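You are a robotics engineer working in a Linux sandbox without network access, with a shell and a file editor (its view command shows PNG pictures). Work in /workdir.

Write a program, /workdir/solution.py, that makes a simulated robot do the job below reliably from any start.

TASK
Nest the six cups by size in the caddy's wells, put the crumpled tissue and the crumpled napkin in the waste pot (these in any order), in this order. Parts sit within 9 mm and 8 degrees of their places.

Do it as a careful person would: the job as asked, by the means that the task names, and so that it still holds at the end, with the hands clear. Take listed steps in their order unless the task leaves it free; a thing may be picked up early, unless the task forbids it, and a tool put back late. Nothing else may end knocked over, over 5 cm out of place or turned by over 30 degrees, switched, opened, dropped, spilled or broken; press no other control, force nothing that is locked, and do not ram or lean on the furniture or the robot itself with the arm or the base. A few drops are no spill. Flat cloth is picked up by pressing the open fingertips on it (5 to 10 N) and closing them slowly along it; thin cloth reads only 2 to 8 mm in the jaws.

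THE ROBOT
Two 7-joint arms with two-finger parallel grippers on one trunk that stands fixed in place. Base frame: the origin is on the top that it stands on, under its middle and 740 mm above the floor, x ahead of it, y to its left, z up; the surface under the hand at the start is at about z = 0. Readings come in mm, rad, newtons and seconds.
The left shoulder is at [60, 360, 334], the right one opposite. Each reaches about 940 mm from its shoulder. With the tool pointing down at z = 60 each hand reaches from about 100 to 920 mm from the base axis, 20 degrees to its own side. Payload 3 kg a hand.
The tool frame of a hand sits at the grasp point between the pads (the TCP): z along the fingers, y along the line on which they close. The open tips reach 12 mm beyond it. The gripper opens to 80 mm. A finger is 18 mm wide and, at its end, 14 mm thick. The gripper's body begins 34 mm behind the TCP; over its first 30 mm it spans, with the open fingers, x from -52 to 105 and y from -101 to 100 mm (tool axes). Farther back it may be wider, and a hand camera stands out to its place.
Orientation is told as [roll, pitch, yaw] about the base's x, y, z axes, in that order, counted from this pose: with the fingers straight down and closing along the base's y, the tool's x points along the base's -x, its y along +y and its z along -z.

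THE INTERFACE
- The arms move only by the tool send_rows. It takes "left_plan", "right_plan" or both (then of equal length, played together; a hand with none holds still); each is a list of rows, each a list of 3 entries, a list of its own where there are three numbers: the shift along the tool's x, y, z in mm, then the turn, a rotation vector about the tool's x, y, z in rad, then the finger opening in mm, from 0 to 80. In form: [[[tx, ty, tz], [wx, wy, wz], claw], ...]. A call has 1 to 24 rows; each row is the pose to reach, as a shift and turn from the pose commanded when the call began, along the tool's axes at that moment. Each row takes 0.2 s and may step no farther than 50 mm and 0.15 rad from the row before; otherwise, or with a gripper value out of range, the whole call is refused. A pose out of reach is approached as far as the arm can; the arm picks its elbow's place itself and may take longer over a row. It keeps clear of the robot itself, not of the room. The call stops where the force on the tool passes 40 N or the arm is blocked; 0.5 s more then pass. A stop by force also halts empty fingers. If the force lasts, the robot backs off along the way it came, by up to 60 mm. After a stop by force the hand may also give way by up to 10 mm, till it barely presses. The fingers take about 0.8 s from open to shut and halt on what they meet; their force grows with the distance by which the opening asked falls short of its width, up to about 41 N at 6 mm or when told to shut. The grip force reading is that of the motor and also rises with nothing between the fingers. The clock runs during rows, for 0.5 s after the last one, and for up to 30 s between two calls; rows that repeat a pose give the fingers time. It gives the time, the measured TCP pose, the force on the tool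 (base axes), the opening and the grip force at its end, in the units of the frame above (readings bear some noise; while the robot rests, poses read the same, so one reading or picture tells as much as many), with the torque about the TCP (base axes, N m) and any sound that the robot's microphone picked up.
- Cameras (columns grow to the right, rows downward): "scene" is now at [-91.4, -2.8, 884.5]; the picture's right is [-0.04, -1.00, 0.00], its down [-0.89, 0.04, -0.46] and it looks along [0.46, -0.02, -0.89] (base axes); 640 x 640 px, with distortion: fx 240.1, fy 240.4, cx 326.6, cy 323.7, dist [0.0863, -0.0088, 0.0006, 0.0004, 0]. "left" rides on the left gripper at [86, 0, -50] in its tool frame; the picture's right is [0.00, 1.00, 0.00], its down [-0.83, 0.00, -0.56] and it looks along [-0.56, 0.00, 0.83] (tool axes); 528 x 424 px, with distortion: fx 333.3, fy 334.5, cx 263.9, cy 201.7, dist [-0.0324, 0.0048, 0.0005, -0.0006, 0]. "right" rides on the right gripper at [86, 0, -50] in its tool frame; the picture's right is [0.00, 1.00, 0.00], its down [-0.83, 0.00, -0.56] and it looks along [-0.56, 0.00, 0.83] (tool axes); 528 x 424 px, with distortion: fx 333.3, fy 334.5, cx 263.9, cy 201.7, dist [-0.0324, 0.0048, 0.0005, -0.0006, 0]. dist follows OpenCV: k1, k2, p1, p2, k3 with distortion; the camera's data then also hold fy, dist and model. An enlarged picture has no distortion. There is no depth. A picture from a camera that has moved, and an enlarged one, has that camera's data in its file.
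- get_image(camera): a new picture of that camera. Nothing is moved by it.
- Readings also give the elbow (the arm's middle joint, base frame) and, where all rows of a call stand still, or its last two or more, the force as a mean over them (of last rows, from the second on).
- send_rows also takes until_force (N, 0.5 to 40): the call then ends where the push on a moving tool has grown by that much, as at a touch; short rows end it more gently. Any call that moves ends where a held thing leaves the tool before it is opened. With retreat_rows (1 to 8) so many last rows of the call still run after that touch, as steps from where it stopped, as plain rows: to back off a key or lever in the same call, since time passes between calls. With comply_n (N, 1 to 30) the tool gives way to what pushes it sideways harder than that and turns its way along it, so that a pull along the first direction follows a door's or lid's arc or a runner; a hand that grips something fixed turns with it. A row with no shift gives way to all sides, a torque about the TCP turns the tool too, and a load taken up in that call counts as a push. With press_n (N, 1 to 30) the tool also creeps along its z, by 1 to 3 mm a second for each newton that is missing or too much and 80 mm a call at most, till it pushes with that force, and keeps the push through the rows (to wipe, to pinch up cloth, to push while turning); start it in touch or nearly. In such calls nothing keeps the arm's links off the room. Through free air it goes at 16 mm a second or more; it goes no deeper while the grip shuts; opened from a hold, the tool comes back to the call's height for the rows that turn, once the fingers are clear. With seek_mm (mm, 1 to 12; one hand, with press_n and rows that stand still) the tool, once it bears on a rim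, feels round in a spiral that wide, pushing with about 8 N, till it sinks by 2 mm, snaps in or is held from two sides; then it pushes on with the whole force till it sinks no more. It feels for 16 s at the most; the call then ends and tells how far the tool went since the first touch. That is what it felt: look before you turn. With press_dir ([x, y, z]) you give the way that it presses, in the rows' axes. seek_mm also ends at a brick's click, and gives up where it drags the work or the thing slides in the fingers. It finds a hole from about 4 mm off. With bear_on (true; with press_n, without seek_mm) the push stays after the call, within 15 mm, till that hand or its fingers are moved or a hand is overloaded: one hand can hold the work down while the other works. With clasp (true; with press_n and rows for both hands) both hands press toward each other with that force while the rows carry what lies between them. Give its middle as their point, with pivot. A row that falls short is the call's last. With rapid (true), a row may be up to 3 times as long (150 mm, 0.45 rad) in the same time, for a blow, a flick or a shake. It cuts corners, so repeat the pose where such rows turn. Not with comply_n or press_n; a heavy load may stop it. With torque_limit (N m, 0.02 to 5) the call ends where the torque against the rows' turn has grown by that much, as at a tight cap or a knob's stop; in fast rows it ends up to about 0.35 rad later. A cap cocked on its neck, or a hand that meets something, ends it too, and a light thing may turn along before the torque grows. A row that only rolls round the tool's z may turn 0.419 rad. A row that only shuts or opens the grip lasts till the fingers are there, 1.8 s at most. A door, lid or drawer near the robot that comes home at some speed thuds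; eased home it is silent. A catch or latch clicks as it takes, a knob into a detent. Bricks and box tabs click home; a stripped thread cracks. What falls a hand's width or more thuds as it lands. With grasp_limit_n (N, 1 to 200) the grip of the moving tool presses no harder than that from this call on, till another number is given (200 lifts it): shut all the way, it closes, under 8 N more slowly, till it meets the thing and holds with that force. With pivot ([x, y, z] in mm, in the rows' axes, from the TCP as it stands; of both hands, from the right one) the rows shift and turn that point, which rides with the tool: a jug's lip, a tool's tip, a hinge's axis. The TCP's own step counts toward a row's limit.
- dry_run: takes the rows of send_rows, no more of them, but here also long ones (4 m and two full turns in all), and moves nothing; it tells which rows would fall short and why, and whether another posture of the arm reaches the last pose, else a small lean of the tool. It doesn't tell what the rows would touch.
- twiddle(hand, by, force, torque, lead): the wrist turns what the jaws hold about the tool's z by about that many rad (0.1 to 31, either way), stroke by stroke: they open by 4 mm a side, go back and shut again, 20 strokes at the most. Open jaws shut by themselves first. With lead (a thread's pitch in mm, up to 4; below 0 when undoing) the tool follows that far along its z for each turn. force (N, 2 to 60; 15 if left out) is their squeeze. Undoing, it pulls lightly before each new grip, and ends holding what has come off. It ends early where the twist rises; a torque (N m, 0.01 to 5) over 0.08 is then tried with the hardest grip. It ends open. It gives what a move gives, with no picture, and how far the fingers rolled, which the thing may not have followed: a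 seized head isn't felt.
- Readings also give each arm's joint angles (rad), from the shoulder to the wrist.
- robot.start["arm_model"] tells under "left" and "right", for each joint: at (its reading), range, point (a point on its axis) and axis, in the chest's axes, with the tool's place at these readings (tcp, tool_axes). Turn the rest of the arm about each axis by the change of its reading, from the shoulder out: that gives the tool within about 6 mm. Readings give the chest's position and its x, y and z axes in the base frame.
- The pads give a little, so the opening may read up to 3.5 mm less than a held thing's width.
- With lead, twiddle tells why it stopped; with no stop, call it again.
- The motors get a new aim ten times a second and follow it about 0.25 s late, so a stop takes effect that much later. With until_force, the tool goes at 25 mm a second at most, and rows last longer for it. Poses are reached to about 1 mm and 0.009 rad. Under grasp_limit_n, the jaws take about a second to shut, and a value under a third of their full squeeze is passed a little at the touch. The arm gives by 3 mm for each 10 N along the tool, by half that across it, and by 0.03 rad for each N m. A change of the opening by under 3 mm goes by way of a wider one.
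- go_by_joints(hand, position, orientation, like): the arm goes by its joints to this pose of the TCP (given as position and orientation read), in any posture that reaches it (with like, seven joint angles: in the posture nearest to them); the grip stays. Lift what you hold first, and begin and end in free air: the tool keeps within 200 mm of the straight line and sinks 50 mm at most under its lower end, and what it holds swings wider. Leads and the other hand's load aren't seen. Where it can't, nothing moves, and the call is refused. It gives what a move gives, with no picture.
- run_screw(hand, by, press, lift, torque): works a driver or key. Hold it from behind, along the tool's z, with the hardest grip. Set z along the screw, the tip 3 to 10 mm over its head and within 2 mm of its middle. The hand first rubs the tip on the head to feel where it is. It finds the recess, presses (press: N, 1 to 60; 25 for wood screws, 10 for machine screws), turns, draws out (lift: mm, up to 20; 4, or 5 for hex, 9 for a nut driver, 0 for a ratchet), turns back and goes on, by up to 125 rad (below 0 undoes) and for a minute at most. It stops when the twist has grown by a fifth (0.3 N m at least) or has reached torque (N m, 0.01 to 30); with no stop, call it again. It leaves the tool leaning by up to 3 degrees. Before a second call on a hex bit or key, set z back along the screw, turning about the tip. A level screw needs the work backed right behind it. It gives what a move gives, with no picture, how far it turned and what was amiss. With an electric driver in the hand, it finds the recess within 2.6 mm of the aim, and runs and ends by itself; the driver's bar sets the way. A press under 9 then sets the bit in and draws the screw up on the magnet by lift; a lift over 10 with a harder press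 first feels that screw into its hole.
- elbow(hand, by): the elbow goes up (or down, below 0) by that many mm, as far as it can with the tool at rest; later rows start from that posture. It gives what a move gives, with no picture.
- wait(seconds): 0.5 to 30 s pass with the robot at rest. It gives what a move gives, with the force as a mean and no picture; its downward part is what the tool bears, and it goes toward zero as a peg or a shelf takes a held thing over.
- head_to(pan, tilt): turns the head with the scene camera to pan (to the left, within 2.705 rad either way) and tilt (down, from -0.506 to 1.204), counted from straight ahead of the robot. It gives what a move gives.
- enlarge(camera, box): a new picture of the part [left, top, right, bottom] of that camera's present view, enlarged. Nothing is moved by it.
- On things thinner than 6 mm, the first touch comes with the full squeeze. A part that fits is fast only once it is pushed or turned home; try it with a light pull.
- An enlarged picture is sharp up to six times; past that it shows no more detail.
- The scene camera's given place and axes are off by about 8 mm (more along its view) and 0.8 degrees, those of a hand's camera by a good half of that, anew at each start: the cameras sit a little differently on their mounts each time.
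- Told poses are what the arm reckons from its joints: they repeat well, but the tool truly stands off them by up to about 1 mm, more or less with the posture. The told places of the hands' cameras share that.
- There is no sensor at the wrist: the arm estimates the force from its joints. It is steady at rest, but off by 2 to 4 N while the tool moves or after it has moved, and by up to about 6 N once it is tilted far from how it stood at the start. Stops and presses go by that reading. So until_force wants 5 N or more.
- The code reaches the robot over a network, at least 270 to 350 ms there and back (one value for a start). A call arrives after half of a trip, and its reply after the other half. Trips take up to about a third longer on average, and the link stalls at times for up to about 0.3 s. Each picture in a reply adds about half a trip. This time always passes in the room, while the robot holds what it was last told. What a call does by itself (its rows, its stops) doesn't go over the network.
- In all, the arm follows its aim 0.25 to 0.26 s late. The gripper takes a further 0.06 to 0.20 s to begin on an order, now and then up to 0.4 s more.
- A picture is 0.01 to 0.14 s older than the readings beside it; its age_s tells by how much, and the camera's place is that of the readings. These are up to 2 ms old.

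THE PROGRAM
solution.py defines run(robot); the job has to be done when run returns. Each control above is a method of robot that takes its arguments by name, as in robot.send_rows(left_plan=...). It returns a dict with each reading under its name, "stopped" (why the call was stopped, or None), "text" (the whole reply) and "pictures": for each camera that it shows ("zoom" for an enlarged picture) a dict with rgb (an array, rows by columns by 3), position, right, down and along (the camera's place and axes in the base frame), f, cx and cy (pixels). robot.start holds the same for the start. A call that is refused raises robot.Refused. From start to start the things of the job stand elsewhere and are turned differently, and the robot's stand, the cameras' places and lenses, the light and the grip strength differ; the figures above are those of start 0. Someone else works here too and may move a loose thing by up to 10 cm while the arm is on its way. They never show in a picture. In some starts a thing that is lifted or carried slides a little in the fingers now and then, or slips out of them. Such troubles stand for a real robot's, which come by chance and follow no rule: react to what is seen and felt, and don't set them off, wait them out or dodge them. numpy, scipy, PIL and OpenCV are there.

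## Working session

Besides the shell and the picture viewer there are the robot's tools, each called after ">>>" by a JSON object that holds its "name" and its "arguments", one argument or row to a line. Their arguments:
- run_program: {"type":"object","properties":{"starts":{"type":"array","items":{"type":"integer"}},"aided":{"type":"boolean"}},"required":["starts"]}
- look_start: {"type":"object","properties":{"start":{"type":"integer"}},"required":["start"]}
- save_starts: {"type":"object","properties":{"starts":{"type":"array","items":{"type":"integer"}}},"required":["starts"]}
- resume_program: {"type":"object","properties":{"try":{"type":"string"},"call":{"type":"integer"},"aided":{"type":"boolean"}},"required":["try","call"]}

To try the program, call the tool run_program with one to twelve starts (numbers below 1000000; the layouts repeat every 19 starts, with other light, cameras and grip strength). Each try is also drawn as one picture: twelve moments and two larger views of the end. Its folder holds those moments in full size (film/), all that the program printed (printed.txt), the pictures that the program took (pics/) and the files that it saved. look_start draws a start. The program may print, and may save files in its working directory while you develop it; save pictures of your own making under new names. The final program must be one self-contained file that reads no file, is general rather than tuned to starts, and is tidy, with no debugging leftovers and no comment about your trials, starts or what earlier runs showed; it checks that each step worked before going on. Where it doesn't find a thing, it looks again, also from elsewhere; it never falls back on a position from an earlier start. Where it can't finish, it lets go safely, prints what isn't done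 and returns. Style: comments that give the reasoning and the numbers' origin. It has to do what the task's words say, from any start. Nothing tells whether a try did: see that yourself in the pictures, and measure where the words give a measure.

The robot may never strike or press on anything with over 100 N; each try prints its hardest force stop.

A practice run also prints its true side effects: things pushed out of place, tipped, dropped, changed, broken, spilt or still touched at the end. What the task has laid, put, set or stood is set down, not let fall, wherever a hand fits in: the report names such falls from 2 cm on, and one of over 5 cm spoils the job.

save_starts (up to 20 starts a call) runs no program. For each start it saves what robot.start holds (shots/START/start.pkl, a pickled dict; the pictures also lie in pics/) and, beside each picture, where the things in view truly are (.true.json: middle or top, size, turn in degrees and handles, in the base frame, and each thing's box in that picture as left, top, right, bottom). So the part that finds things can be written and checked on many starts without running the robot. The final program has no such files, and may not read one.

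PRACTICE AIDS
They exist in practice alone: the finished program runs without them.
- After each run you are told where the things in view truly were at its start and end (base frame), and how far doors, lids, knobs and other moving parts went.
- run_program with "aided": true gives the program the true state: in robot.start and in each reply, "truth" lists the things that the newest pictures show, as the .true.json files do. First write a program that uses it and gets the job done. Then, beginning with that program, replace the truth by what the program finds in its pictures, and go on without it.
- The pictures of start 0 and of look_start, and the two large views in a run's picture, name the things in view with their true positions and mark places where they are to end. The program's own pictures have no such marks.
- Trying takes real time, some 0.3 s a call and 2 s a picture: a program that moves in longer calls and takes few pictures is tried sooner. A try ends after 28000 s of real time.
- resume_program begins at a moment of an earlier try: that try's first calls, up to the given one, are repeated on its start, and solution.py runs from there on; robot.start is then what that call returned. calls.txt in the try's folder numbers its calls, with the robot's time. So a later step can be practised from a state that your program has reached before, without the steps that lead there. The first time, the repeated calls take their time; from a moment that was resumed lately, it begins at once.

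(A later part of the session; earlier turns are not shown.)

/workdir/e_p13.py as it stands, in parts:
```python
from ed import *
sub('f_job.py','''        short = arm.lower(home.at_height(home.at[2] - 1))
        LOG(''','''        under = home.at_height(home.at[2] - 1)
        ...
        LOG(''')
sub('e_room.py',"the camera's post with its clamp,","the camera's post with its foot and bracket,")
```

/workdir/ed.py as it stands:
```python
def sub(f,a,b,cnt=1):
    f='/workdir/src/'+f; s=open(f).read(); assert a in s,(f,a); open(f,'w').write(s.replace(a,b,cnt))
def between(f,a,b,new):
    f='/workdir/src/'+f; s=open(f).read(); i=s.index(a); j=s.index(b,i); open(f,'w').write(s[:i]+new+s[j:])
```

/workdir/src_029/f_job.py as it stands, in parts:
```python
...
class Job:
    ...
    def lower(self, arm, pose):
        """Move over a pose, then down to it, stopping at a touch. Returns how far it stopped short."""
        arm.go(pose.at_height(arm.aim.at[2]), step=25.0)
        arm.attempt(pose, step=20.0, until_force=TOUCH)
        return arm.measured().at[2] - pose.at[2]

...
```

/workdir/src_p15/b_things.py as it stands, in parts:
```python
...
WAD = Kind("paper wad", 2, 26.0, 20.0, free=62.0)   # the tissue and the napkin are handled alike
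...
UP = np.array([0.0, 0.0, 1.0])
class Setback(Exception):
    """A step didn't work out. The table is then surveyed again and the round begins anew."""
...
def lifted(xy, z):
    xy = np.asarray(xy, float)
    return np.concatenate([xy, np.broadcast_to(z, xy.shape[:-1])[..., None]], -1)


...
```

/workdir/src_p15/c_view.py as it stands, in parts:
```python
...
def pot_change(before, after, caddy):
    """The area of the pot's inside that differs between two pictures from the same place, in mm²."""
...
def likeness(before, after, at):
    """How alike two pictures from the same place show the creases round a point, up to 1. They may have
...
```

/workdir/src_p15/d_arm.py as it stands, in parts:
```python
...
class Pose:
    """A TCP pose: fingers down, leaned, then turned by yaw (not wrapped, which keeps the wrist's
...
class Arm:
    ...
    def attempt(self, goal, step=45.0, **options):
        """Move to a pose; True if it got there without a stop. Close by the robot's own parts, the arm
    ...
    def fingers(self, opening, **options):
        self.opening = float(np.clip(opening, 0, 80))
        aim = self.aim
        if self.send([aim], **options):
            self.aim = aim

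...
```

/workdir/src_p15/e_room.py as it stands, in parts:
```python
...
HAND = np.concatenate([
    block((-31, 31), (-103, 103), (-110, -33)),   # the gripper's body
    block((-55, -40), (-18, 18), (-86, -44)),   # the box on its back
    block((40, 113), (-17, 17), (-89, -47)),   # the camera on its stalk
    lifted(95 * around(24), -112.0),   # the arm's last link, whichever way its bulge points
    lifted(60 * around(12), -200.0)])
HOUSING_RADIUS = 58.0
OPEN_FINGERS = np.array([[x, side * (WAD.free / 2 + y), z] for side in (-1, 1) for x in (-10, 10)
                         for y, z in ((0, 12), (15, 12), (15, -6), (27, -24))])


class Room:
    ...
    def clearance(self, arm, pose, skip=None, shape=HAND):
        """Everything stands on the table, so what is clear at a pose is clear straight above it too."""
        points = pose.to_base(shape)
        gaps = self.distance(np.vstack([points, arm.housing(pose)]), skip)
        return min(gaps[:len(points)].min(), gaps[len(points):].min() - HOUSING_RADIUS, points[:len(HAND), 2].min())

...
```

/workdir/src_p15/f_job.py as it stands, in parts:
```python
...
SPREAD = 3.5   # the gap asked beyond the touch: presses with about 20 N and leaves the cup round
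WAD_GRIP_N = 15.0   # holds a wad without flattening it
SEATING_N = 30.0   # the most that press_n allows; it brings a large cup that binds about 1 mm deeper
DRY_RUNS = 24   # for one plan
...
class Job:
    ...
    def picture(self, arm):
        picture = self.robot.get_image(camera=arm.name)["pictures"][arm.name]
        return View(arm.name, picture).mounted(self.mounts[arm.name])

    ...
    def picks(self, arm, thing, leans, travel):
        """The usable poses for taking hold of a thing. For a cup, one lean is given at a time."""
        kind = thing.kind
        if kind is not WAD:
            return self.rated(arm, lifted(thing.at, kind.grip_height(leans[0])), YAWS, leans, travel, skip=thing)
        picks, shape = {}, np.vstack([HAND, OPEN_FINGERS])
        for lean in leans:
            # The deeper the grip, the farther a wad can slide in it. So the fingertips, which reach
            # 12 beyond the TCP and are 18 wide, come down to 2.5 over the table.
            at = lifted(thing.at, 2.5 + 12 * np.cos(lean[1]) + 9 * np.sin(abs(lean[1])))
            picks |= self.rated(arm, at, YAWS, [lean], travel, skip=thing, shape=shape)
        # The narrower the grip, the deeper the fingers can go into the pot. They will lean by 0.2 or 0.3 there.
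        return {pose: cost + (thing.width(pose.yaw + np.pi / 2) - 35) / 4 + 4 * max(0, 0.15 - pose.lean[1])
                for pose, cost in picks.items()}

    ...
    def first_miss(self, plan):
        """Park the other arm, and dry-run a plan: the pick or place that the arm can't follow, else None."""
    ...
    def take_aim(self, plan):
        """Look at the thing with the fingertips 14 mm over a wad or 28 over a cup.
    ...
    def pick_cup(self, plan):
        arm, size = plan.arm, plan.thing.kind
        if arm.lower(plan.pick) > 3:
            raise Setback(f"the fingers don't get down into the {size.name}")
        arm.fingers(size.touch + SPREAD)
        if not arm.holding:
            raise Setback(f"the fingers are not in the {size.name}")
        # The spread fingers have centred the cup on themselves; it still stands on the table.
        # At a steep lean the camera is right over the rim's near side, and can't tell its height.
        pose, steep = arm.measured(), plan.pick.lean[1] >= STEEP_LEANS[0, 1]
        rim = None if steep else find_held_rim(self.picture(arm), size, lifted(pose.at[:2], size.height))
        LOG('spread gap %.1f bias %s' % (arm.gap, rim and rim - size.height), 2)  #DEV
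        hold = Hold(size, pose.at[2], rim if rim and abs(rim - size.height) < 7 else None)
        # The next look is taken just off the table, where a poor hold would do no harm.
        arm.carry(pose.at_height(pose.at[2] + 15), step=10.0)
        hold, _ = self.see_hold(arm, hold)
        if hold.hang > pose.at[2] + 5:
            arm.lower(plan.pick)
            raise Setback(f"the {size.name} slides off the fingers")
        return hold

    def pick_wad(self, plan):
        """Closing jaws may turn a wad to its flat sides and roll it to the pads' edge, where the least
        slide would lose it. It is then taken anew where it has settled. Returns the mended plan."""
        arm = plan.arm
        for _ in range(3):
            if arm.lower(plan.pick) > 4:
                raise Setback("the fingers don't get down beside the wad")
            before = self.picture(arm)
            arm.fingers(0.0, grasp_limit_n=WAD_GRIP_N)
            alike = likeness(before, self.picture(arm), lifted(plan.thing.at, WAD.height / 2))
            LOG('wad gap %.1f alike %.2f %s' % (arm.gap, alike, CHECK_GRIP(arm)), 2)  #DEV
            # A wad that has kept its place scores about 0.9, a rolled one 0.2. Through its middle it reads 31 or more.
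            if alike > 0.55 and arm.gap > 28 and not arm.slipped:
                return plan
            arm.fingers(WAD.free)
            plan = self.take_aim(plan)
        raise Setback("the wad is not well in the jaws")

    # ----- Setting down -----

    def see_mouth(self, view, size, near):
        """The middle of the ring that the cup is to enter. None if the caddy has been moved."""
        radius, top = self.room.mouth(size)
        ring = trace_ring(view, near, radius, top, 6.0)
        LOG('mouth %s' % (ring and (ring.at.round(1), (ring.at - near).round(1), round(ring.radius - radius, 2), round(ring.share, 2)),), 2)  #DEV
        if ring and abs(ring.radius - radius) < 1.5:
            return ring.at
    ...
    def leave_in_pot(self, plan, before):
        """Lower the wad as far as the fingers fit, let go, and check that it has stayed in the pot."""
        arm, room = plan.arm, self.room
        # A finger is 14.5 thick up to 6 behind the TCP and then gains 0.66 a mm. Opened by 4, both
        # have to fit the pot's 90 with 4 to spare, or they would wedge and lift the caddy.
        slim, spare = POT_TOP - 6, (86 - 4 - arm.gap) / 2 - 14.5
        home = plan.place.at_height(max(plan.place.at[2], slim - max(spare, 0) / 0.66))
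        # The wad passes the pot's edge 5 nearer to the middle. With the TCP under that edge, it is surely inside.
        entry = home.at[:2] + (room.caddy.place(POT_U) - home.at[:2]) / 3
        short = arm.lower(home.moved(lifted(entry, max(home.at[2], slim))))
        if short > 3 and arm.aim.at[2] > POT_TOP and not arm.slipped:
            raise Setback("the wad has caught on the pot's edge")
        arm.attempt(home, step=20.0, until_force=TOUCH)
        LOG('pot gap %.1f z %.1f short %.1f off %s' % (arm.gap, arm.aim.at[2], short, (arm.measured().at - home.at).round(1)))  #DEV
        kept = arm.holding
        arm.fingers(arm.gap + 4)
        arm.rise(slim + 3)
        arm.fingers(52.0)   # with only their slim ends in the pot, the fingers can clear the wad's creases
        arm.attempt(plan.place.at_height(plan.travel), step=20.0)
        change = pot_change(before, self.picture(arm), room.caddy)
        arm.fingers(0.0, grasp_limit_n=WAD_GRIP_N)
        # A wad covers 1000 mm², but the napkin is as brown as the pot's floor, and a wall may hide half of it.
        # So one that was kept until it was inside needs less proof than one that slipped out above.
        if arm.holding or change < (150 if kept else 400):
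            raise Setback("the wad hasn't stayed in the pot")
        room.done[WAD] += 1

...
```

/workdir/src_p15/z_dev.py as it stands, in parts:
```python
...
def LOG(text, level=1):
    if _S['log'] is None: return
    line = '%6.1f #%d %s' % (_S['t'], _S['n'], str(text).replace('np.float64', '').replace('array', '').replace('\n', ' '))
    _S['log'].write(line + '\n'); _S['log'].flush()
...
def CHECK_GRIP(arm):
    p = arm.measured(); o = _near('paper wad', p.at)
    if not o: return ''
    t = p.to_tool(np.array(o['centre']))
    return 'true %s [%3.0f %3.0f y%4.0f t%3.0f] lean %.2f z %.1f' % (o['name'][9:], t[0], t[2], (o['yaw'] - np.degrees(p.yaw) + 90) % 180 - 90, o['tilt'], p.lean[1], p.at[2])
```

```bash
cd /workdir; cp -r src src_v1; python3 - <<'E'
from ed import *
sub('f_job.py', '''WAD_GRIP_N = 15.0   # holds a wad without flattening it
''', '''WAD_GRIP_N = 6.0   # plenty for a few grams; a hard squeeze would shoot a sliding wad out like a pip
WIDE = 36.5   # the jaws read 33 across a wad's narrow side, and 38 to 40 from end to end
''')
between('f_job.py', '    def pick_wad(self, plan):', '    # ----- Setting down -----', '''    def turn_wad(self, plan):
        """Turn a held wad on the spot, just off the table. False if the hand has no room for that."""
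        arm, pick = plan.arm, plan.pick
        for turn in (0.7, -0.7, 0.35, -0.35):   # small enough not to step over the narrow side, 1.2 rad wide
            way = [Pose(pick.at + 3 * UP, pick.yaw + share * turn, pick.lean) for share in (0.33, 0.67, 1.0)]
            if (all(self.room.clearance(arm, pose, plan.thing, OPEN_HAND) > 6 for pose in way)
                    and arm.first_miss(*way) is None):
                LOG('turning wad by %.2f' % turn)  #DEV
                arm.attempt(way[-1], step=25.0)
                return True
        return False

    def pick_wad(self, plan):
        """Closing jaws may roll a wad to the pads' edge, where the least slide would lose it. And one that is
        held from end to end would swing round as it slides, and fall through the gap before the fingers
        follow; it is turned first. Either way it is taken anew where it has settled. Returns the mended plan."""
        arm = plan.arm
        for grip in range(6):
            if arm.lower(plan.pick) > 4:
                raise Setback("the fingers don't get down beside the wad")
            before = self.picture(arm)
            arm.fingers(0.0, grasp_limit_n=WAD_GRIP_N)
            alike = likeness(before, self.picture(arm), lifted(plan.thing.at, WAD.height / 2))
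            LOG('wad gap %.1f alike %.2f %s' % (arm.gap, alike, CHECK_GRIP(arm)), 2)  #DEV
            # A wad that has kept its place scores about 0.9, a rolled one 0.2. Through its middle it reads 31 or more.
            centred = alike > 0.55 and arm.gap > 28 and not arm.slipped
            if centred and (arm.gap < WIDE or grip > 3 or not self.turn_wad(plan)):
                return plan
            arm.fingers(WAD.free)
            plan = self.take_aim(plan)
        raise Setback("the wad is not well in the jaws")

''')
sub('f_job.py', '''        picks, shape = {}, np.vstack([HAND, OPEN_FINGERS])
''', '''        picks = {}
''')
sub('f_job.py', 'skip=thing, shape=shape)', 'skip=thing, shape=OPEN_HAND)')
sub('e_room.py', '''OPEN_FINGERS = np.array([[x, side * (WAD.free / 2 + y), z] for side in (-1, 1) for x in (-10, 10)
                         for y, z in ((0, 12), (15, 12), (15, -6), (27, -24))])
''', '''OPEN_HAND = np.vstack([HAND, [[x, side * (WAD.free / 2 + y), z] for side in (-1, 1) for x in (-10, 10)
                              for y, z in ((0, 12), (15, 12), (15, -6), (27, -24))]])   # with the fingers round a wad
''')
sub('f_job.py', '''        change = pot_change(before, self.picture(arm), room.caddy)
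        arm.fingers(0.0, grasp_limit_n=WAD_GRIP_N)
''', '''        change = pot_change(before, self.picture(arm), room.caddy)
        arm.fingers(0.0, grasp_limit_n=FULL_GRIP_N)
''')
sub('f_job.py', 'arm.fingers(size.touch + SPREAD)', 'arm.fingers(size.touch + SPREAD, grasp_limit_n=FULL_GRIP_N)')
sub('f_job.py', 'WIDE = 36.5', 'FULL_GRIP_N = 200.0   # lifts that limit again\nWIDE = 36.5')
E
cat ed.py; sed -n '/def turn_wad/,/Setting down/p' src/f_job.py; grep -n OPEN_ src/*.py; python3 build.py final && python3 lint.py; python3 build.py
```

```text
def sub(f,a,b,cnt=1):
    f='/workdir/src/'+f; s=open(f).read(); assert a in s,(f,a); open(f,'w').write(s.replace(a,b,cnt))
def between(f,a,b,new):
    f='/workdir/src/'+f; s=open(f).read(); i=s.index(a); j=s.index(b,i); open(f,'w').write(s[:i]+new+s[j:])
    def turn_wad(self, plan):
        """Turn a held wad on the spot, just off the table. False if the hand has no room for that."""
        arm, pick = plan.arm, plan.pick
        for turn in (0.7, -0.7, 0.35, -0.35):   # small enough not to step over the narrow side, 1.2 rad wide
            way = [Pose(pick.at + 3 * UP, pick.yaw + share * turn, pick.lean) for share in (0.33, 0.67, 1.0)]
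            if (all(self.room.clearance(arm, pose, plan.thing, OPEN_HAND) > 6 for pose in way)
                    and arm.first_miss(*way) is None):
                LOG('turning wad by %.2f' % turn)  #DEV
                arm.attempt(way[-1], step=25.0)
                return True
        return False

    def pick_wad(self, plan):
        """Closing jaws may roll a wad to the pads' edge, where the least slide would lose it. And one that is
        held from end to end would swing round as it slides, and fall through the gap before the fingers
        follow; it is turned first. Either way it is taken anew where it has settled. Returns the mended plan."""
        arm = plan.arm
        for grip in range(6):
            if arm.lower(plan.pick) > 4:
                raise Setback("the fingers don't get down beside the wad")
            before = self.picture(arm)
            arm.fingers(0.0, grasp_limit_n=WAD_GRIP_N)
            alike = likeness(before, self.picture(arm), lifted(plan.thing.at, WAD.height / 2))
            LOG('wad gap %.1f alike %.2f %s' % (arm.gap, alike, CHECK_GRIP(arm)), 2)  #DEV
            # A wad that has kept its place scores about 0.9, a rolled one 0.2. Through its middle it reads 31 or more.
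            centred = alike > 0.55 and arm.gap > 28 and not arm.slipped
            if centred and (arm.gap < WIDE or grip > 3 or not self.turn_wad(plan)):
                return plan
            arm.fingers(WAD.free)
            plan = self.take_aim(plan)
        raise Setback("the wad is not well in the jaws")

    # ----- Setting down -----
src/e_room.py:28:OPEN_HAND = np.vstack([HAND, [[x, side * (WAD.free / 2 + y), z] for side in (-1, 1) for x in (-10, 10)
src/f_job.py:190:            picks |= self.rated(arm, at, YAWS, [lean], travel, skip=thing, shape=OPEN_HAND)
src/f_job.py:381:            if (all(self.room.clearance(arm, pose, plan.thing, OPEN_HAND) > 6 for pose in way)
1485 lines
undefined set()
unused []
attrs set()
longest 120
1578 lines
```

>>> {"name": "run_program", "arguments": {
  "starts": [5534,224,30013,529,409,408,30020,30024,30026,30028,30031,30033]
}}

```text
start 5534: the program ran to its end; ended at 713 s after 377 calls; force stops 0; side effects: none; picture: runs/080_start5534/film.png
truly, at the start (base frame, mm): cup caddy middle [186.0, -82.0, 35.0], turned -176.0 degrees; small used cup middle [110.0, -220.0, 34.0], turned 123.0 degrees; small used cup middle [388.0, -30.0, 34.0], turned -132.0 degrees; small used cup middle [459.0, -134.0, 34.0], turned 111.0 degrees; large used cup middle [294.0, 131.0, 78.0], turned -64.0 degrees; large used cup middle [484.0, 158.0, 78.0], turned 151.0 degrees; large used cup middle [354.0, -257.0, 78.0], turned 164.0 degrees; crumpled tissue middle [210.0, -266.0, 14.0], turned 164.0 degrees; waste pot top [105.0, -87.0, 14.0], turned -176.0 degrees; crumpled napkin middle [215.0, 268.0, 12.0], turned 54.0 degrees
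truly, at the end (base frame, mm): cup caddy middle [186.0, -82.0, 35.0], turned -176.0 degrees; small used cup middle [186.0, -81.0, 68.0], turned -33.0 degrees; small used cup middle [186.0, -81.0, 48.0], turned -135.0 degrees; small used cup middle [186.0, -81.0, 59.0], turned 111.0 degrees; large used cup middle [265.0, -77.0, 121.0], turned -65.0 degrees; large used cup middle [265.0, -77.0, 92.0], turned 152.0 degrees; large used cup middle [265.0, -77.0, 108.0], turned 165.0 degrees; crumpled tissue middle [123.0, -89.0, 49.0], turned -3.0 degrees; waste pot top [105.0, -87.0, 14.0], turned -176.0 degrees; crumpled napkin middle [106.0, -88.0, 26.0], turned 159.0 degrees
The job is done.

start 224: the program ran to its end; ended at 644 s after 322 calls; force stops 0; side effects: none; picture: runs/080_start224/film.png
truly, at the start (base frame, mm): cup caddy middle [201.0, 43.0, 35.0], turned 22.0 degrees; small used cup middle [189.0, -162.0, 34.0], turned -175.0 degrees; small used cup middle [531.0, 61.0, 34.0], turned 26.0 degrees; small used cup middle [425.0, -2.0, 34.0], turned -105.0 degrees; large used cup middle [292.0, 288.0, 78.0], turned -108.0 degrees; large used cup middle [511.0, 219.0, 78.0], turned -83.0 degrees; large used cup middle [465.0, -253.0, 78.0], turned 67.0 degrees; crumpled tissue middle [193.0, -263.0, 14.0], turned 140.0 degrees; waste pot top [276.0, 73.0, 14.0], turned 22.0 degrees; crumpled napkin middle [322.0, 447.0, 12.0], turned -49.0 degrees
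truly, at the end (base frame, mm): cup caddy middle [201.0, 43.0, 35.0], turned 22.0 degrees; small used cup middle [201.0, 41.0, 69.0], turned 138.0 degrees; large used cup middle [127.0, 12.0, 121.0], turned -48.0 degrees; large used cup middle [127.0, 12.0, 108.0], turned -51.0 degrees; large used cup middle [127.0, 12.0, 92.0], turned 70.0 degrees; crumpled tissue middle [266.0, 62.0, 32.0], turned -10.0 degrees; waste pot top [276.0, 73.0, 14.0], turned 22.0 degrees; crumpled napkin middle [294.0, 80.0, 26.0], turned -34.0 degrees
The job is done.

start 30013: the program ran to its end; ended at 682 s after 392 calls; force stops 0; side effects: none; picture: runs/080_start30013/film.png
truly, at the start (base frame, mm): cup caddy middle [260.0, -37.0, 35.0], turned 42.0 degrees; small used cup middle [182.0, -237.0, 34.0], turned 68.0 degrees; small used cup middle [600.0, 14.0, 34.0], turned 149.0 degrees; small used cup middle [478.0, 11.0, 34.0], turned -113.0 degrees; large used cup middle [195.0, 250.0, 78.0], turned 151.0 degrees; large used cup middle [346.0, 178.0, 78.0], turned -163.0 degrees; large used cup middle [363.0, -316.0, 78.0], turned 149.0 degrees; crumpled tissue middle [232.0, -329.0, 14.0], turned -153.0 degrees; waste pot top [319.0, 17.0, 14.0], turned 42.0 degrees; crumpled napkin middle [426.0, 335.0, 12.0], turned -103.0 degrees
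truly, at the end (base frame, mm): cup caddy middle [260.0, -38.0, 35.0], turned 42.0 degrees; small used cup middle [261.0, -38.0, 67.0], turned 78.0 degrees; small used cup middle [261.0, -38.0, 57.0], turned 148.0 degrees; small used cup middle [261.0, -38.0, 48.0], turned -104.0 degrees; large used cup middle [202.0, -91.0, 115.0], turned 176.0 degrees; large used cup middle [202.0, -91.0, 92.0], turned 140.0 degrees; large used cup middle [202.0, -91.0, 102.0], turned -166.0 degrees; crumpled tissue middle [299.0, 7.0, 33.0], turned -87.0 degrees; waste pot top [320.0, 17.0, 14.0], turned 42.0 degrees; crumpled napkin middle [328.0, 23.0, 26.0], turned -108.0 degrees
The job is done.

start 529: the program ran to its end; ended at 741 s after 389 calls; force stops 0; side effects: none; picture: runs/080_start529/film.png
truly, at the start (base frame, mm): cup caddy middle [329.0, -171.0, 35.0], turned 27.0 degrees; small used cup middle [223.0, -368.0, 34.0], turned -145.0 degrees; small used cup middle [549.0, -47.0, 34.0], turned -104.0 degrees; small used cup middle [555.0, -155.0, 34.0], turned 136.0 degrees; large used cup middle [316.0, 115.0, 78.0], turned 143.0 degrees; large used cup middle [463.0, 85.0, 78.0], turned -92.0 degrees; large used cup middle [464.0, -359.0, 78.0], turned 18.0 degrees; crumpled tissue middle [342.0, -318.0, 14.0], turned 76.0 degrees; waste pot top [402.0, -135.0, 14.0], turned 27.0 degrees; crumpled napkin middle [278.0, 326.0, 12.0], turned 128.0 degrees
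truly, at the end (base frame, mm): cup caddy middle [329.0, -171.0, 35.0], turned 27.0 degrees; small used cup middle [331.0, -170.0, 67.0], turned -147.0 degrees; small used cup middle [331.0, -170.0, 58.0], turned 159.0 degrees; small used cup middle [331.0, -170.0, 48.0], turned 138.0 degrees; large used cup middle [259.0, -207.0, 106.0], turned 142.0 degrees; large used cup middle [259.0, -207.0, 92.0], turned -91.0 degrees; large used cup middle [259.0, -207.0, 118.0], turned 16.0 degrees; crumpled tissue middle [385.0, -144.0, 33.0], turned 9.0 degrees; waste pot top [402.0, -135.0, 14.0], turned 27.0 degrees; crumpled napkin middle [417.0, -127.0, 26.0], turned 153.0 degrees
Setback: the small cup is no longer where it was.
The job is done.

start 409: the program ran to its end; ended at 737 s after 400 calls; force stops 0; side effects: wad was dropped, not set down; picture: runs/080_start409/film.png
truly, at the start (base frame, mm): cup caddy middle [366.0, -40.0, 35.0], turned -87.0 degrees; small used cup middle [343.0, -313.0, 34.0], turned 10.0 degrees; small used cup middle [552.0, 0.0, 34.0], turned 81.0 degrees; small used cup middle [542.0, -96.0, 34.0], turned 168.0 degrees; large used cup middle [206.0, 187.0, 78.0], turned 51.0 degrees; large used cup middle [544.0, 176.0, 78.0], turned -158.0 degrees; large used cup middle [471.0, -281.0, 78.0], turned 58.0 degrees; crumpled tissue middle [211.0, -308.0, 14.0], turned -74.0 degrees; waste pot top [370.0, -121.0, 14.0], turned -87.0 degrees; crumpled napkin middle [405.0, 281.0, 12.0], turned -145.0 degrees
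truly, at the end (base frame, mm): cup caddy middle [366.0, -40.0, 35.0], turned -87.0 degrees; small used cup middle [366.0, -41.0, 70.0], turned 47.0 degrees; small used cup middle [366.0, -41.0, 59.0], turned 78.0 degrees; small used cup middle [366.0, -41.0, 48.0], turned 174.0 degrees; large used cup middle [363.0, 38.0, 117.0], turned 69.0 degrees; large used cup middle [363.0, 38.0, 105.0], turned -155.0 degrees; large used cup middle [363.0, 39.0, 92.0], turned 61.0 degrees; crumpled tissue middle [366.0, -111.0, 30.0], turned -92.0 degrees; waste pot top [370.0, -121.0, 14.0], turned -87.0 degrees; crumpled napkin middle [391.0, -140.0, 26.0], turned -158.0 degrees
Setback: the fingers don't get down beside the wad.
Setback: the fingers don't get down beside the wad.
The job is done.

start 408: the program ran to its end; ended at 628 s after 303 calls; force stops 0; side effects: none; picture: runs/080_start408/film.png
truly, at the start (base frame, mm): cup caddy middle [227.0, -39.0, 35.0], turned -94.0 degrees; small used cup middle [246.0, -251.0, 34.0], turned 82.0 degrees; small used cup middle [599.0, 18.0, 34.0], turned -10.0 degrees; small used cup middle [395.0, -7.0, 34.0], turned -177.0 degrees; large used cup middle [331.0, 190.0, 78.0], turned 168.0 degrees; large used cup middle [516.0, 264.0, 78.0], turned 152.0 degrees; large used cup middle [417.0, -206.0, 78.0], turned -99.0 degrees; crumpled tissue middle [378.0, -348.0, 14.0], turned 72.0 degrees; waste pot top [222.0, -120.0, 14.0], turned -94.0 degrees; crumpled napkin middle [366.0, 321.0, 12.0], turned 118.0 degrees
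truly, at the end (base frame, mm): cup caddy middle [227.0, -39.0, 35.0], turned -94.0 degrees; small used cup middle [227.0, -38.0, 69.0], turned 90.0 degrees; small used cup middle [227.0, -38.0, 57.0], turned -8.0 degrees; small used cup middle [227.0, -38.0, 48.0], turned -170.0 degrees; large used cup middle [232.0, 41.0, 108.0], turned 170.0 degrees; large used cup middle [232.0, 41.0, 121.0], turned 151.0 degrees; large used cup middle [232.0, 41.0, 92.0], turned -97.0 degrees; crumpled tissue middle [221.0, -102.0, 32.0], turned -124.0 degrees; waste pot top [222.0, -120.0, 14.0], turned -94.0 degrees; crumpled napkin middle [223.0, -136.0, 26.0], turned 31.0 degrees
The job is done.

start 30020: the program ran to its end; ended at 595 s after 320 calls; force stops 0; side effects: none; picture: runs/080_start30020/film.png
truly, at the start (base frame, mm): cup caddy middle [268.0, 17.0, 35.0], turned -105.0 degrees; small used cup middle [232.0, -232.0, 34.0], turned 120.0 degrees; small used cup middle [483.0, 203.0, 34.0], turned -9.0 degrees; small used cup middle [417.0, -82.0, 34.0], turned -69.0 degrees; large used cup middle [273.0, 249.0, 78.0], turned 168.0 degrees; large used cup middle [445.0, 329.0, 78.0], turned 38.0 degrees; large used cup middle [427.0, -258.0, 78.0], turned -11.0 degrees; crumpled tissue middle [282.0, -323.0, 14.0], turned 74.0 degrees; waste pot top [247.0, -61.0, 14.0], turned -105.0 degrees; crumpled napkin middle [263.0, 416.0, 12.0], turned -51.0 degrees
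truly, at the end (base frame, mm): cup caddy middle [268.0, 17.0, 35.0], turned -105.0 degrees; small used cup middle [268.0, 17.0, 69.0], turned 121.0 degrees; small used cup middle [268.0, 17.0, 57.0], turned -69.0 degrees; small used cup middle [268.0, 17.0, 48.0], turned -69.0 degrees; large used cup middle [288.0, 93.0, 124.0], turned 169.0 degrees; large used cup middle [288.0, 93.0, 108.0], turned 39.0 degrees; large used cup middle [288.0, 93.0, 92.0], turned -12.0 degrees; crumpled tissue middle [247.0, -44.0, 31.0], turned 52.0 degrees; waste pot top [247.0, -61.0, 14.0], turned -105.0 degrees; crumpled napkin middle [242.0, -79.0, 26.0], turned -158.0 degrees
The job is done.

start 30024: the program ran to its end; ended at 671 s after 362 calls; force stops 0; side effects: none; picture: runs/080_start30024/film.png
truly, at the start (base frame, mm): cup caddy middle [312.0, -26.0, 35.0], turned -114.0 degrees; small used cup middle [111.0, -125.0, 34.0], turned 1.0 degrees; small used cup middle [557.0, -3.0, 34.0], turned -108.0 degrees; small used cup middle [513.0, -134.0, 34.0], turned 75.0 degrees; large used cup middle [132.0, 98.0, 78.0], turned 74.0 degrees; large used cup middle [501.0, 182.0, 78.0], turned -177.0 degrees; large used cup middle [394.0, -298.0, 78.0], turned -29.0 degrees; crumpled tissue middle [256.0, -205.0, 14.0], turned -140.0 degrees; waste pot top [279.0, -100.0, 14.0], turned -114.0 degrees; crumpled napkin middle [233.0, 301.0, 12.0], turned -124.0 degrees
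truly, at the end (base frame, mm): cup caddy middle [312.0, -26.0, 35.0], turned -114.0 degrees; small used cup middle [312.0, -27.0, 68.0], turned 1.0 degrees; small used cup middle [312.0, -27.0, 57.0], turned -102.0 degrees; small used cup middle [312.0, -27.0, 48.0], turned 78.0 degrees; large used cup middle [344.0, 47.0, 105.0], turned 74.0 degrees; large used cup middle [344.0, 47.0, 92.0], turned -165.0 degrees; large used cup middle [344.0, 47.0, 121.0], turned -30.0 degrees; crumpled tissue middle [281.0, -83.0, 33.0], turned -116.0 degrees; waste pot top [279.0, -100.0, 14.0], turned -114.0 degrees; crumpled napkin middle [271.0, -116.0, 26.0], turned -161.0 degrees
The job is done.

start 30026: the program ran to its end; ended at 656 s after 338 calls; force stops 0; side effects: none; picture: runs/080_start30026/film.png
truly, at the start (base frame, mm): cup caddy middle [321.0, -12.0, 35.0], turned 64.0 degrees; small used cup middle [122.0, -90.0, 34.0], turned 176.0 degrees; small used cup middle [513.0, 49.0, 34.0], turned -127.0 degrees; small used cup middle [486.0, -134.0, 34.0], turned 34.0 degrees; large used cup middle [106.0, 141.0, 78.0], turned -134.0 degrees; large used cup middle [577.0, 172.0, 78.0], turned 170.0 degrees; large used cup middle [332.0, -246.0, 78.0], turned 146.0 degrees; crumpled tissue middle [456.0, -302.0, 14.0], turned 78.0 degrees; waste pot top [357.0, 61.0, 14.0], turned 64.0 degrees; crumpled napkin middle [314.0, 346.0, 12.0], turned -117.0 degrees
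truly, at the end (base frame, mm): cup caddy middle [321.0, -12.0, 35.0], turned 64.0 degrees; small used cup middle [321.0, -11.0, 69.0], turned 161.0 degrees; small used cup middle [321.0, -11.0, 58.0], turned -123.0 degrees; small used cup middle [321.0, -11.0, 48.0], turned 42.0 degrees; large used cup middle [287.0, -82.0, 115.0], turned -163.0 degrees; large used cup middle [287.0, -82.0, 92.0], turned 169.0 degrees; large used cup middle [287.0, -82.0, 102.0], turned 151.0 degrees; crumpled tissue middle [364.0, 74.0, 28.0], turned 66.0 degrees; waste pot top [357.0, 61.0, 14.0], turned 64.0 degrees; crumpled napkin middle [340.0, 47.0, 31.0], turned -65.0 degrees
Setback: the large cup doesn't go into its place.
The job is done.

start 30028: the program ran to its end; ended at 693 s after 371 calls; force stops 0; side effects: none; picture: runs/080_start30028/film.png
truly, at the start (base frame, mm): cup caddy middle [263.0, 58.0, 35.0], turned -88.0 degrees; small used cup middle [272.0, -240.0, 34.0], turned -179.0 degrees; small used cup middle [413.0, 139.0, 34.0], turned -71.0 degrees; small used cup middle [408.0, -85.0, 34.0], turned 35.0 degrees; large used cup middle [229.0, 326.0, 78.0], turned -122.0 degrees; large used cup middle [471.0, 273.0, 78.0], turned -89.0 degrees; large used cup middle [392.0, -212.0, 78.0], turned 92.0 degrees; crumpled tissue middle [258.0, -335.0, 14.0], turned 167.0 degrees; waste pot top [266.0, -23.0, 14.0], turned -88.0 degrees; crumpled napkin middle [360.0, 298.0, 12.0], turned 111.0 degrees
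truly, at the end (base frame, mm): cup caddy middle [263.0, 58.0, 35.0], turned -88.0 degrees; small used cup middle [261.0, 59.0, 58.0], turned 120.0 degrees; small used cup middle [261.0, 59.0, 48.0], turned -75.0 degrees; small used cup middle [261.0, 59.0, 69.0], turned 9.0 degrees; large used cup middle [261.0, 137.0, 127.0], turned -120.0 degrees; large used cup middle [260.0, 137.0, 109.0], turned -59.0 degrees; large used cup middle [260.0, 137.0, 92.0], turned 91.0 degrees; crumpled tissue middle [267.0, -5.0, 35.0], turned 82.0 degrees; waste pot top [266.0, -23.0, 14.0], turned -88.0 degrees; crumpled napkin middle [267.0, -40.0, 26.0], turned 51.0 degrees
Setback: the small cup is no longer where it was.
Setback: the large cup isn't seen in its stack.
The job is done.

start 30031: the program ran to its end; ended at 661 s after 329 calls; force stops 0; side effects: none; picture: runs/080_start30031/film.png
truly, at the start (base frame, mm): cup caddy middle [293.0, 50.0, 35.0], turned -93.0 degrees; small used cup middle [151.0, -154.0, 34.0], turned 28.0 degrees; small used cup middle [477.0, 50.0, 34.0], turned 132.0 degrees; small used cup middle [495.0, -171.0, 34.0], turned 106.0 degrees; large used cup middle [355.0, 306.0, 78.0], turned -111.0 degrees; large used cup middle [579.0, 200.0, 78.0], turned -122.0 degrees; large used cup middle [384.0, -171.0, 78.0], turned 95.0 degrees; crumpled tissue middle [435.0, -354.0, 14.0], turned 149.0 degrees; waste pot top [289.0, -31.0, 14.0], turned -93.0 degrees; crumpled napkin middle [344.0, 429.0, 12.0], turned -90.0 degrees
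truly, at the end (base frame, mm): cup caddy middle [293.0, 50.0, 35.0], turned -93.0 degrees; small used cup middle [292.0, 50.0, 58.0], turned -36.0 degrees; small used cup middle [292.0, 50.0, 48.0], turned 127.0 degrees; small used cup middle [292.0, 50.0, 67.0], turned 107.0 degrees; large used cup middle [296.0, 128.0, 124.0], turned 157.0 degrees; large used cup middle [296.0, 128.0, 108.0], turned -117.0 degrees; large used cup middle [296.0, 128.0, 92.0], turned 105.0 degrees; crumpled tissue middle [283.0, -12.0, 33.0], turned -108.0 degrees; waste pot top [289.0, -31.0, 14.0], turned -93.0 degrees; crumpled napkin middle [287.0, -45.0, 26.0], turned -141.0 degrees
Setback: the small cup is no longer where it was.
The job is done.

start 30033: the program ran to its end; ended at 669 s after 337 calls; force stops 0; side effects: none; picture: runs/080_start30033/film.png
truly, at the start (base frame, mm): cup caddy middle [269.0, 72.0, 35.0], turned -82.0 degrees; small used cup middle [296.0, -134.0, 34.0], turned -157.0 degrees; small used cup middle [582.0, 77.0, 34.0], turned -138.0 degrees; small used cup middle [467.0, -5.0, 34.0], turned -154.0 degrees; large used cup middle [217.0, 298.0, 78.0], turned -127.0 degrees; large used cup middle [517.0, 225.0, 78.0], turned 176.0 degrees; large used cup middle [506.0, -152.0, 78.0], turned -30.0 degrees; crumpled tissue middle [302.0, -294.0, 14.0], turned 112.0 degrees; waste pot top [280.0, -8.0, 14.0], turned -82.0 degrees; crumpled napkin middle [387.0, 411.0, 12.0], turned -141.0 degrees
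truly, at the end (base frame, mm): cup caddy middle [269.0, 72.0, 35.0], turned -82.0 degrees; small used cup middle [268.0, 73.0, 68.0], turned -158.0 degrees; small used cup middle [268.0, 73.0, 48.0], turned -126.0 degrees; large used cup middle [258.0, 151.0, 120.0], turned -83.0 degrees; large used cup middle [258.0, 151.0, 105.0], turned 118.0 degrees; large used cup middle [258.0, 151.0, 92.0], turned -27.0 degrees; crumpled tissue middle [276.0, 7.0, 47.0], turned 103.0 degrees; waste pot top [280.0, -8.0, 14.0], turned -82.0 degrees; crumpled napkin middle [281.0, -22.0, 26.0], turned 103.0 degrees
The job is done.
```

```bash
cd /workdir; for d in runs/080_*; do echo "== $d $(grep -hE 'wad gap|turning wad|pot gap' $d/log.txt | sed -E 's/^ *[0-9.]+ #[0-9]+ //; s/ off .*//; s/wad gap/G/; s/alike/a/; s/turning wad by/T/; s/ short.*//' | tr '\n' '|')"; done; echo; sed -n '/plan .* paper wad/,$p' runs/080_start409/log.txt | grep -v "dry " | cut -c1-210
```

```text
== runs/080_start224 G 34.7 a 0.89 |pot gap 34.5 z 53.2|G 39.1 a 0.96 |T -0.70|G 40.7 a 0.96 |T -0.70|G 32.7 a 0.37 |G 33.8 a 0.93 |pot gap 33.8 z 57.0|
== runs/080_start30013 G 36.2 a 0.84 |pot gap 36.2 z 52.9|G 33.0 a 0.29 |G 33.0 a 0.96 |pot gap 33.0 z 57.2|
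== runs/080_start30020 G 34.5 a 0.94 |pot gap 34.5 z 52.9|G 41.4 a 0.95 |T 0.70|G 40.0 a 0.95 |T 0.70|G 39.6 a 0.95 |T 0.70|G 33.4 a 0.92 |pot gap 33.1 z 56.7|
== runs/080_start30024 G 37.4 a 0.92 |T 0.70|G 38.4 a 0.94 |T 0.70|G 35.3 a 0.91 |pot gap 35.3 z 53.0|G 38.8 a 0.89 |T -0.70|G 39.5 a 0.93 |T -0.70|G 40.7 a 0.90 |T -0.70|G 32.5 a 0.73 |pot gap 32.3 z 57.3|
== runs/080_start30026 G 34.0 a 0.75 |pot gap 34.0 z 52.9|G 34.2 a 0.85 |pot gap 34.2 z 57.1|
== runs/080_start30028 G 38.1 a 0.96 |T 0.70|G 35.7 a 0.94 |pot gap 35.7 z 52.6|G 33.2 a 0.90 |pot gap 33.2 z 56.9|
== runs/080_start30031 G 37.4 a 0.95 |T 0.70|G 38.6 a 0.90 |T 0.70|G 34.6 a 0.89 |pot gap 34.6 z 53.0|G 33.4 a 0.81 |pot gap 33.4 z 57.0|
== runs/080_start30033 G 34.6 a 0.89 |pot gap 33.6 z 53.0|G 33.2 a 0.91 |pot gap 33.2 z 57.5|
== runs/080_start408 G 35.4 a 0.94 |pot gap 34.7 z 52.9|G 40.1 a 0.91 |T 0.70|G 34.7 a 0.91 |pot gap 34.7 z 57.1|
== runs/080_start409 G 36.9 a 0.95 |T 0.70|G 37.6 a 0.96 |T 0.70|G 36.4 a 0.97 |pot gap 0.0 z 52.8|G 40.0 a 0.96 |T 0.35|G 36.3 a 0.95 |G 32.5 a 0.90 |pot gap 32.7 z 57.2|
== runs/080_start529 G 34.4 a 0.97 |pot gap 34.4 z 52.9|G 39.4 a 0.97 |T -0.70|G 40.6 a 0.96 |T -0.70|G 33.2 a 0.34 |G 33.5 a 0.91 |pot gap 32.5 z 56.6|
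== runs/080_start5534 G 38.2 a 0.94 |T 0.70|G 35.6 a 0.88 |pot gap 34.8 z 49.4|G 33.6 a 0.94 |pot gap 33.0 z 57.0|

 423.6 #214 plan left paper wad at [404. 278.] cost 7.7 pick yaw 0.52 lean 0.15 room 44 place yaw -1.54 lean [0.  0.2] z 53 room 13 refusals 0 spot None
 432.1 #216 seen paper wad [406.  279.5] err None
 432.1 #217 plan left paper wad at [406. 280.] cost 8.4 pick yaw 0.00 lean 0.15 room 35 place yaw -1.54 lean [0.  0.2] z 53 room 13 refusals 0 spot None
 438.5 #220 seen paper wad [408.5 280.5] err None
 445.8 #225 wad gap 36.9 alike 0.95 
 445.8 #226 turning wad by 0.70
 454.5 #230 seen paper wad [408.5 275.5] err None
 461.8 #235 wad gap 37.6 alike 0.96 
 461.8 #236 turning wad by 0.70
 470.5 #240 seen paper wad [408.  273.5] err None
 477.9 #245 wad gap 36.4 alike 0.97 
 486.0 #248 caddy score left 0.92
 486.0 #249 plan left paper wad at [408. 274.] cost 6.5 pick yaw -1.54 lean 0.20 room 125 place yaw -1.52 lean [0.  0.2] z 53 room 13 refusals 0 spot None
 492.8 #252 STOP send_rows stopped in row 5 (left hand): the held thing left the tool; the commanded pose is now the measured one
 492.8 #252 TEXT time_s: 492.8 left_position: [372.1, -137.8, 170.7] left_orientation: [0.002, 0.199, -1.522] left_force: [-0.2, -0.1, -0.3] left_moment: [0.12, 0.02, 0.06] left_finger_gap: 26.4 left_finger_for
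 492.8 #252 short left goal [ 371.3 -137.4  109. ] now [ 372.1 -137.8  170.7]: stopped in row 5 (left hand): the held thing left the tool; the commanded pose is now the measured one
 500.4 #255 pot gap 0.0 z 52.8 short 0.5 off [-0.6  0.3 -0.4]
 507.6 #260 pot change [2234, 1527, 1149, 930]
 516.7 #265 caddy score scene 1.13
 516.7 #265 survey caddy [368. -41.] -88 err None p[ 210 -310]
 523.7 #269 plan right paper wad at [ 210. -310.] cost 26.0 pick yaw 0.79 lean 0.60 room 23 place yaw 1.60 lean [-0.  -0.2] z 62 room 14 refusals 2 spot None
 528.9 #271 seen paper wad [ 212.  -310.5] err None
 528.9 #273 plan right paper wad at [ 212. -310.] cost 24.5 pick yaw 0.79 lean 0.60 room 23 place yaw 1.60 lean [-0.  -0.2] z 62 room 14 refusals 1 spot None
 534.9 #276 seen paper wad [ 206.  -309.5] err None
 542.1 #281 wad gap 40.0 alike 0.96 
 542.1 #284 turning wad by 0.35
 549.7 #288 seen paper wad [ 202. -307.] err None
 552.4 #290 short right goal [ 202.  -307.    17.5] now [ 205.5 -309.2   44.3]: None
 552.4 #290 move setback: the fingers don't get down beside the wad
 553.5 #291 Setback: the fingers don't get down beside the wad.
 564.0 #296 caddy score scene 1.14
 564.0 #296 survey caddy [368. -41.] -88 err None p[ 207 -307]
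 572.1 #304 plan right paper wad at [ 207. -307.] cost 33.0 pick yaw 0.79 lean 0.60 room 23 place yaw 1.60 lean [-0.  -0.2] z 62 room 14 refusals 6 spot None
 578.8 #306 seen paper wad [ 208. -308.] err None
 578.8 #310 plan right paper wad at [ 208. -308.] cost 31.5 pick yaw 0.79 lean 0.60 room 23 place yaw 1.60 lean [-0.  -0.2] z 62 room 14 refusals 3 spot None
 585.0 #313 seen paper wad [ 203.5 -306. ] err None
 588.4 #315 short right goal [ 203.5 -306.    17.5] now [ 204.6 -306.2   31.6]: None
 589.4 #316 short right goal [ 203.5 -306.    17.5] now [ 204.5 -306.1   31.6]: None
 589.4 #316 move setback: the fingers don't get down beside the wad
 590.5 #317 Setback: the fingers don't get down beside the wad.
 601.0 #322 caddy score scene 1.13
 601.0 #322 survey caddy [368. -41.] -88 err None p[ 207 -307]
 609.2 #331 plan right paper wad at [ 207. -307.] cost 28.9 pick yaw -0.26 lean 0.75 room 12 place yaw -0.52 lean [0.   0.45] z 17 room 30 refusals 7 spot [520.   0.]
 615.1 #333 seen paper wad [ 207.5 -308.5] err None
 615.1 #338 plan right paper wad at [ 208. -308.] cost 23.9 pick yaw -0.26 lean 0.75 room 12 place yaw -0.52 lean [0.   0.45] z 17 room 30 refusals 4 spot [520.   0.]
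 622.0 #341 seen paper wad [ 207.5 -306.5] err None
 629.5 #346 wad gap 36.3 alike 0.95 
 643.0 #351 short right goal [520.    0.   16.2] now [ 5.199e+02 -4.000e-01  1.950e+01]: stopped in row 4 (right hand): the force on the tool changed by as much as was asked; the commanded pose now lies on the 
 653.3 #357 caddy score scene 1.14
 653.3 #357 survey caddy [368. -41.] -88 err None p[520   0]
 653.3 #358 plan left paper wad at [520.   0.] cost 10.0 pick yaw -1.05 lean 0.45 room 24 place yaw -1.54 lean [0.  0.3] z 57 room 8 refusals 0 spot None
 662.9 #360 seen paper wad [525.5  -4.5] err None
 662.9 #361 plan left paper wad at [526.  -4.] cost 10.1 pick yaw -1.05 lean 0.45 room 27 place yaw -1.54 lean [0.  0.3] z 57 room 8 refusals 0 spot None
 668.0 #364 seen paper wad [524.  -6.] err None
 675.9 #369 wad gap 32.5 alike 0.90 
 681.9 #372 caddy score left 1.05
 681.9 #373 plan left paper wad at [524.  -6.] cost 7.3 pick yaw -1.54 lean 0.30 room 125 place yaw -1.52 lean [0.  0.3] z 57 room 8 refusals 0 spot None
 691.0 #377 pot edge 12 points, [1.83 2.18]
 696.5 #380 pot gap 32.7 z 57.2 short -0.5 off [ 0.4 -0.3  0.4]
 704.0 #385 pot change [3158, 2267, 1648, 1318]
 712.5 #390 caddy score scene 1.13
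 718.7 #393 stack off [-2.5 -0.3] rim over [23.8 14.8  5.8]
 718.7 #393 recount small cup 3
 730.4 #398 stack off [-2.4 -0.6] rim over [26. 13. -0.]
 730.4 #398 recount large cup 3
 736.8 #400 The job is done.
```

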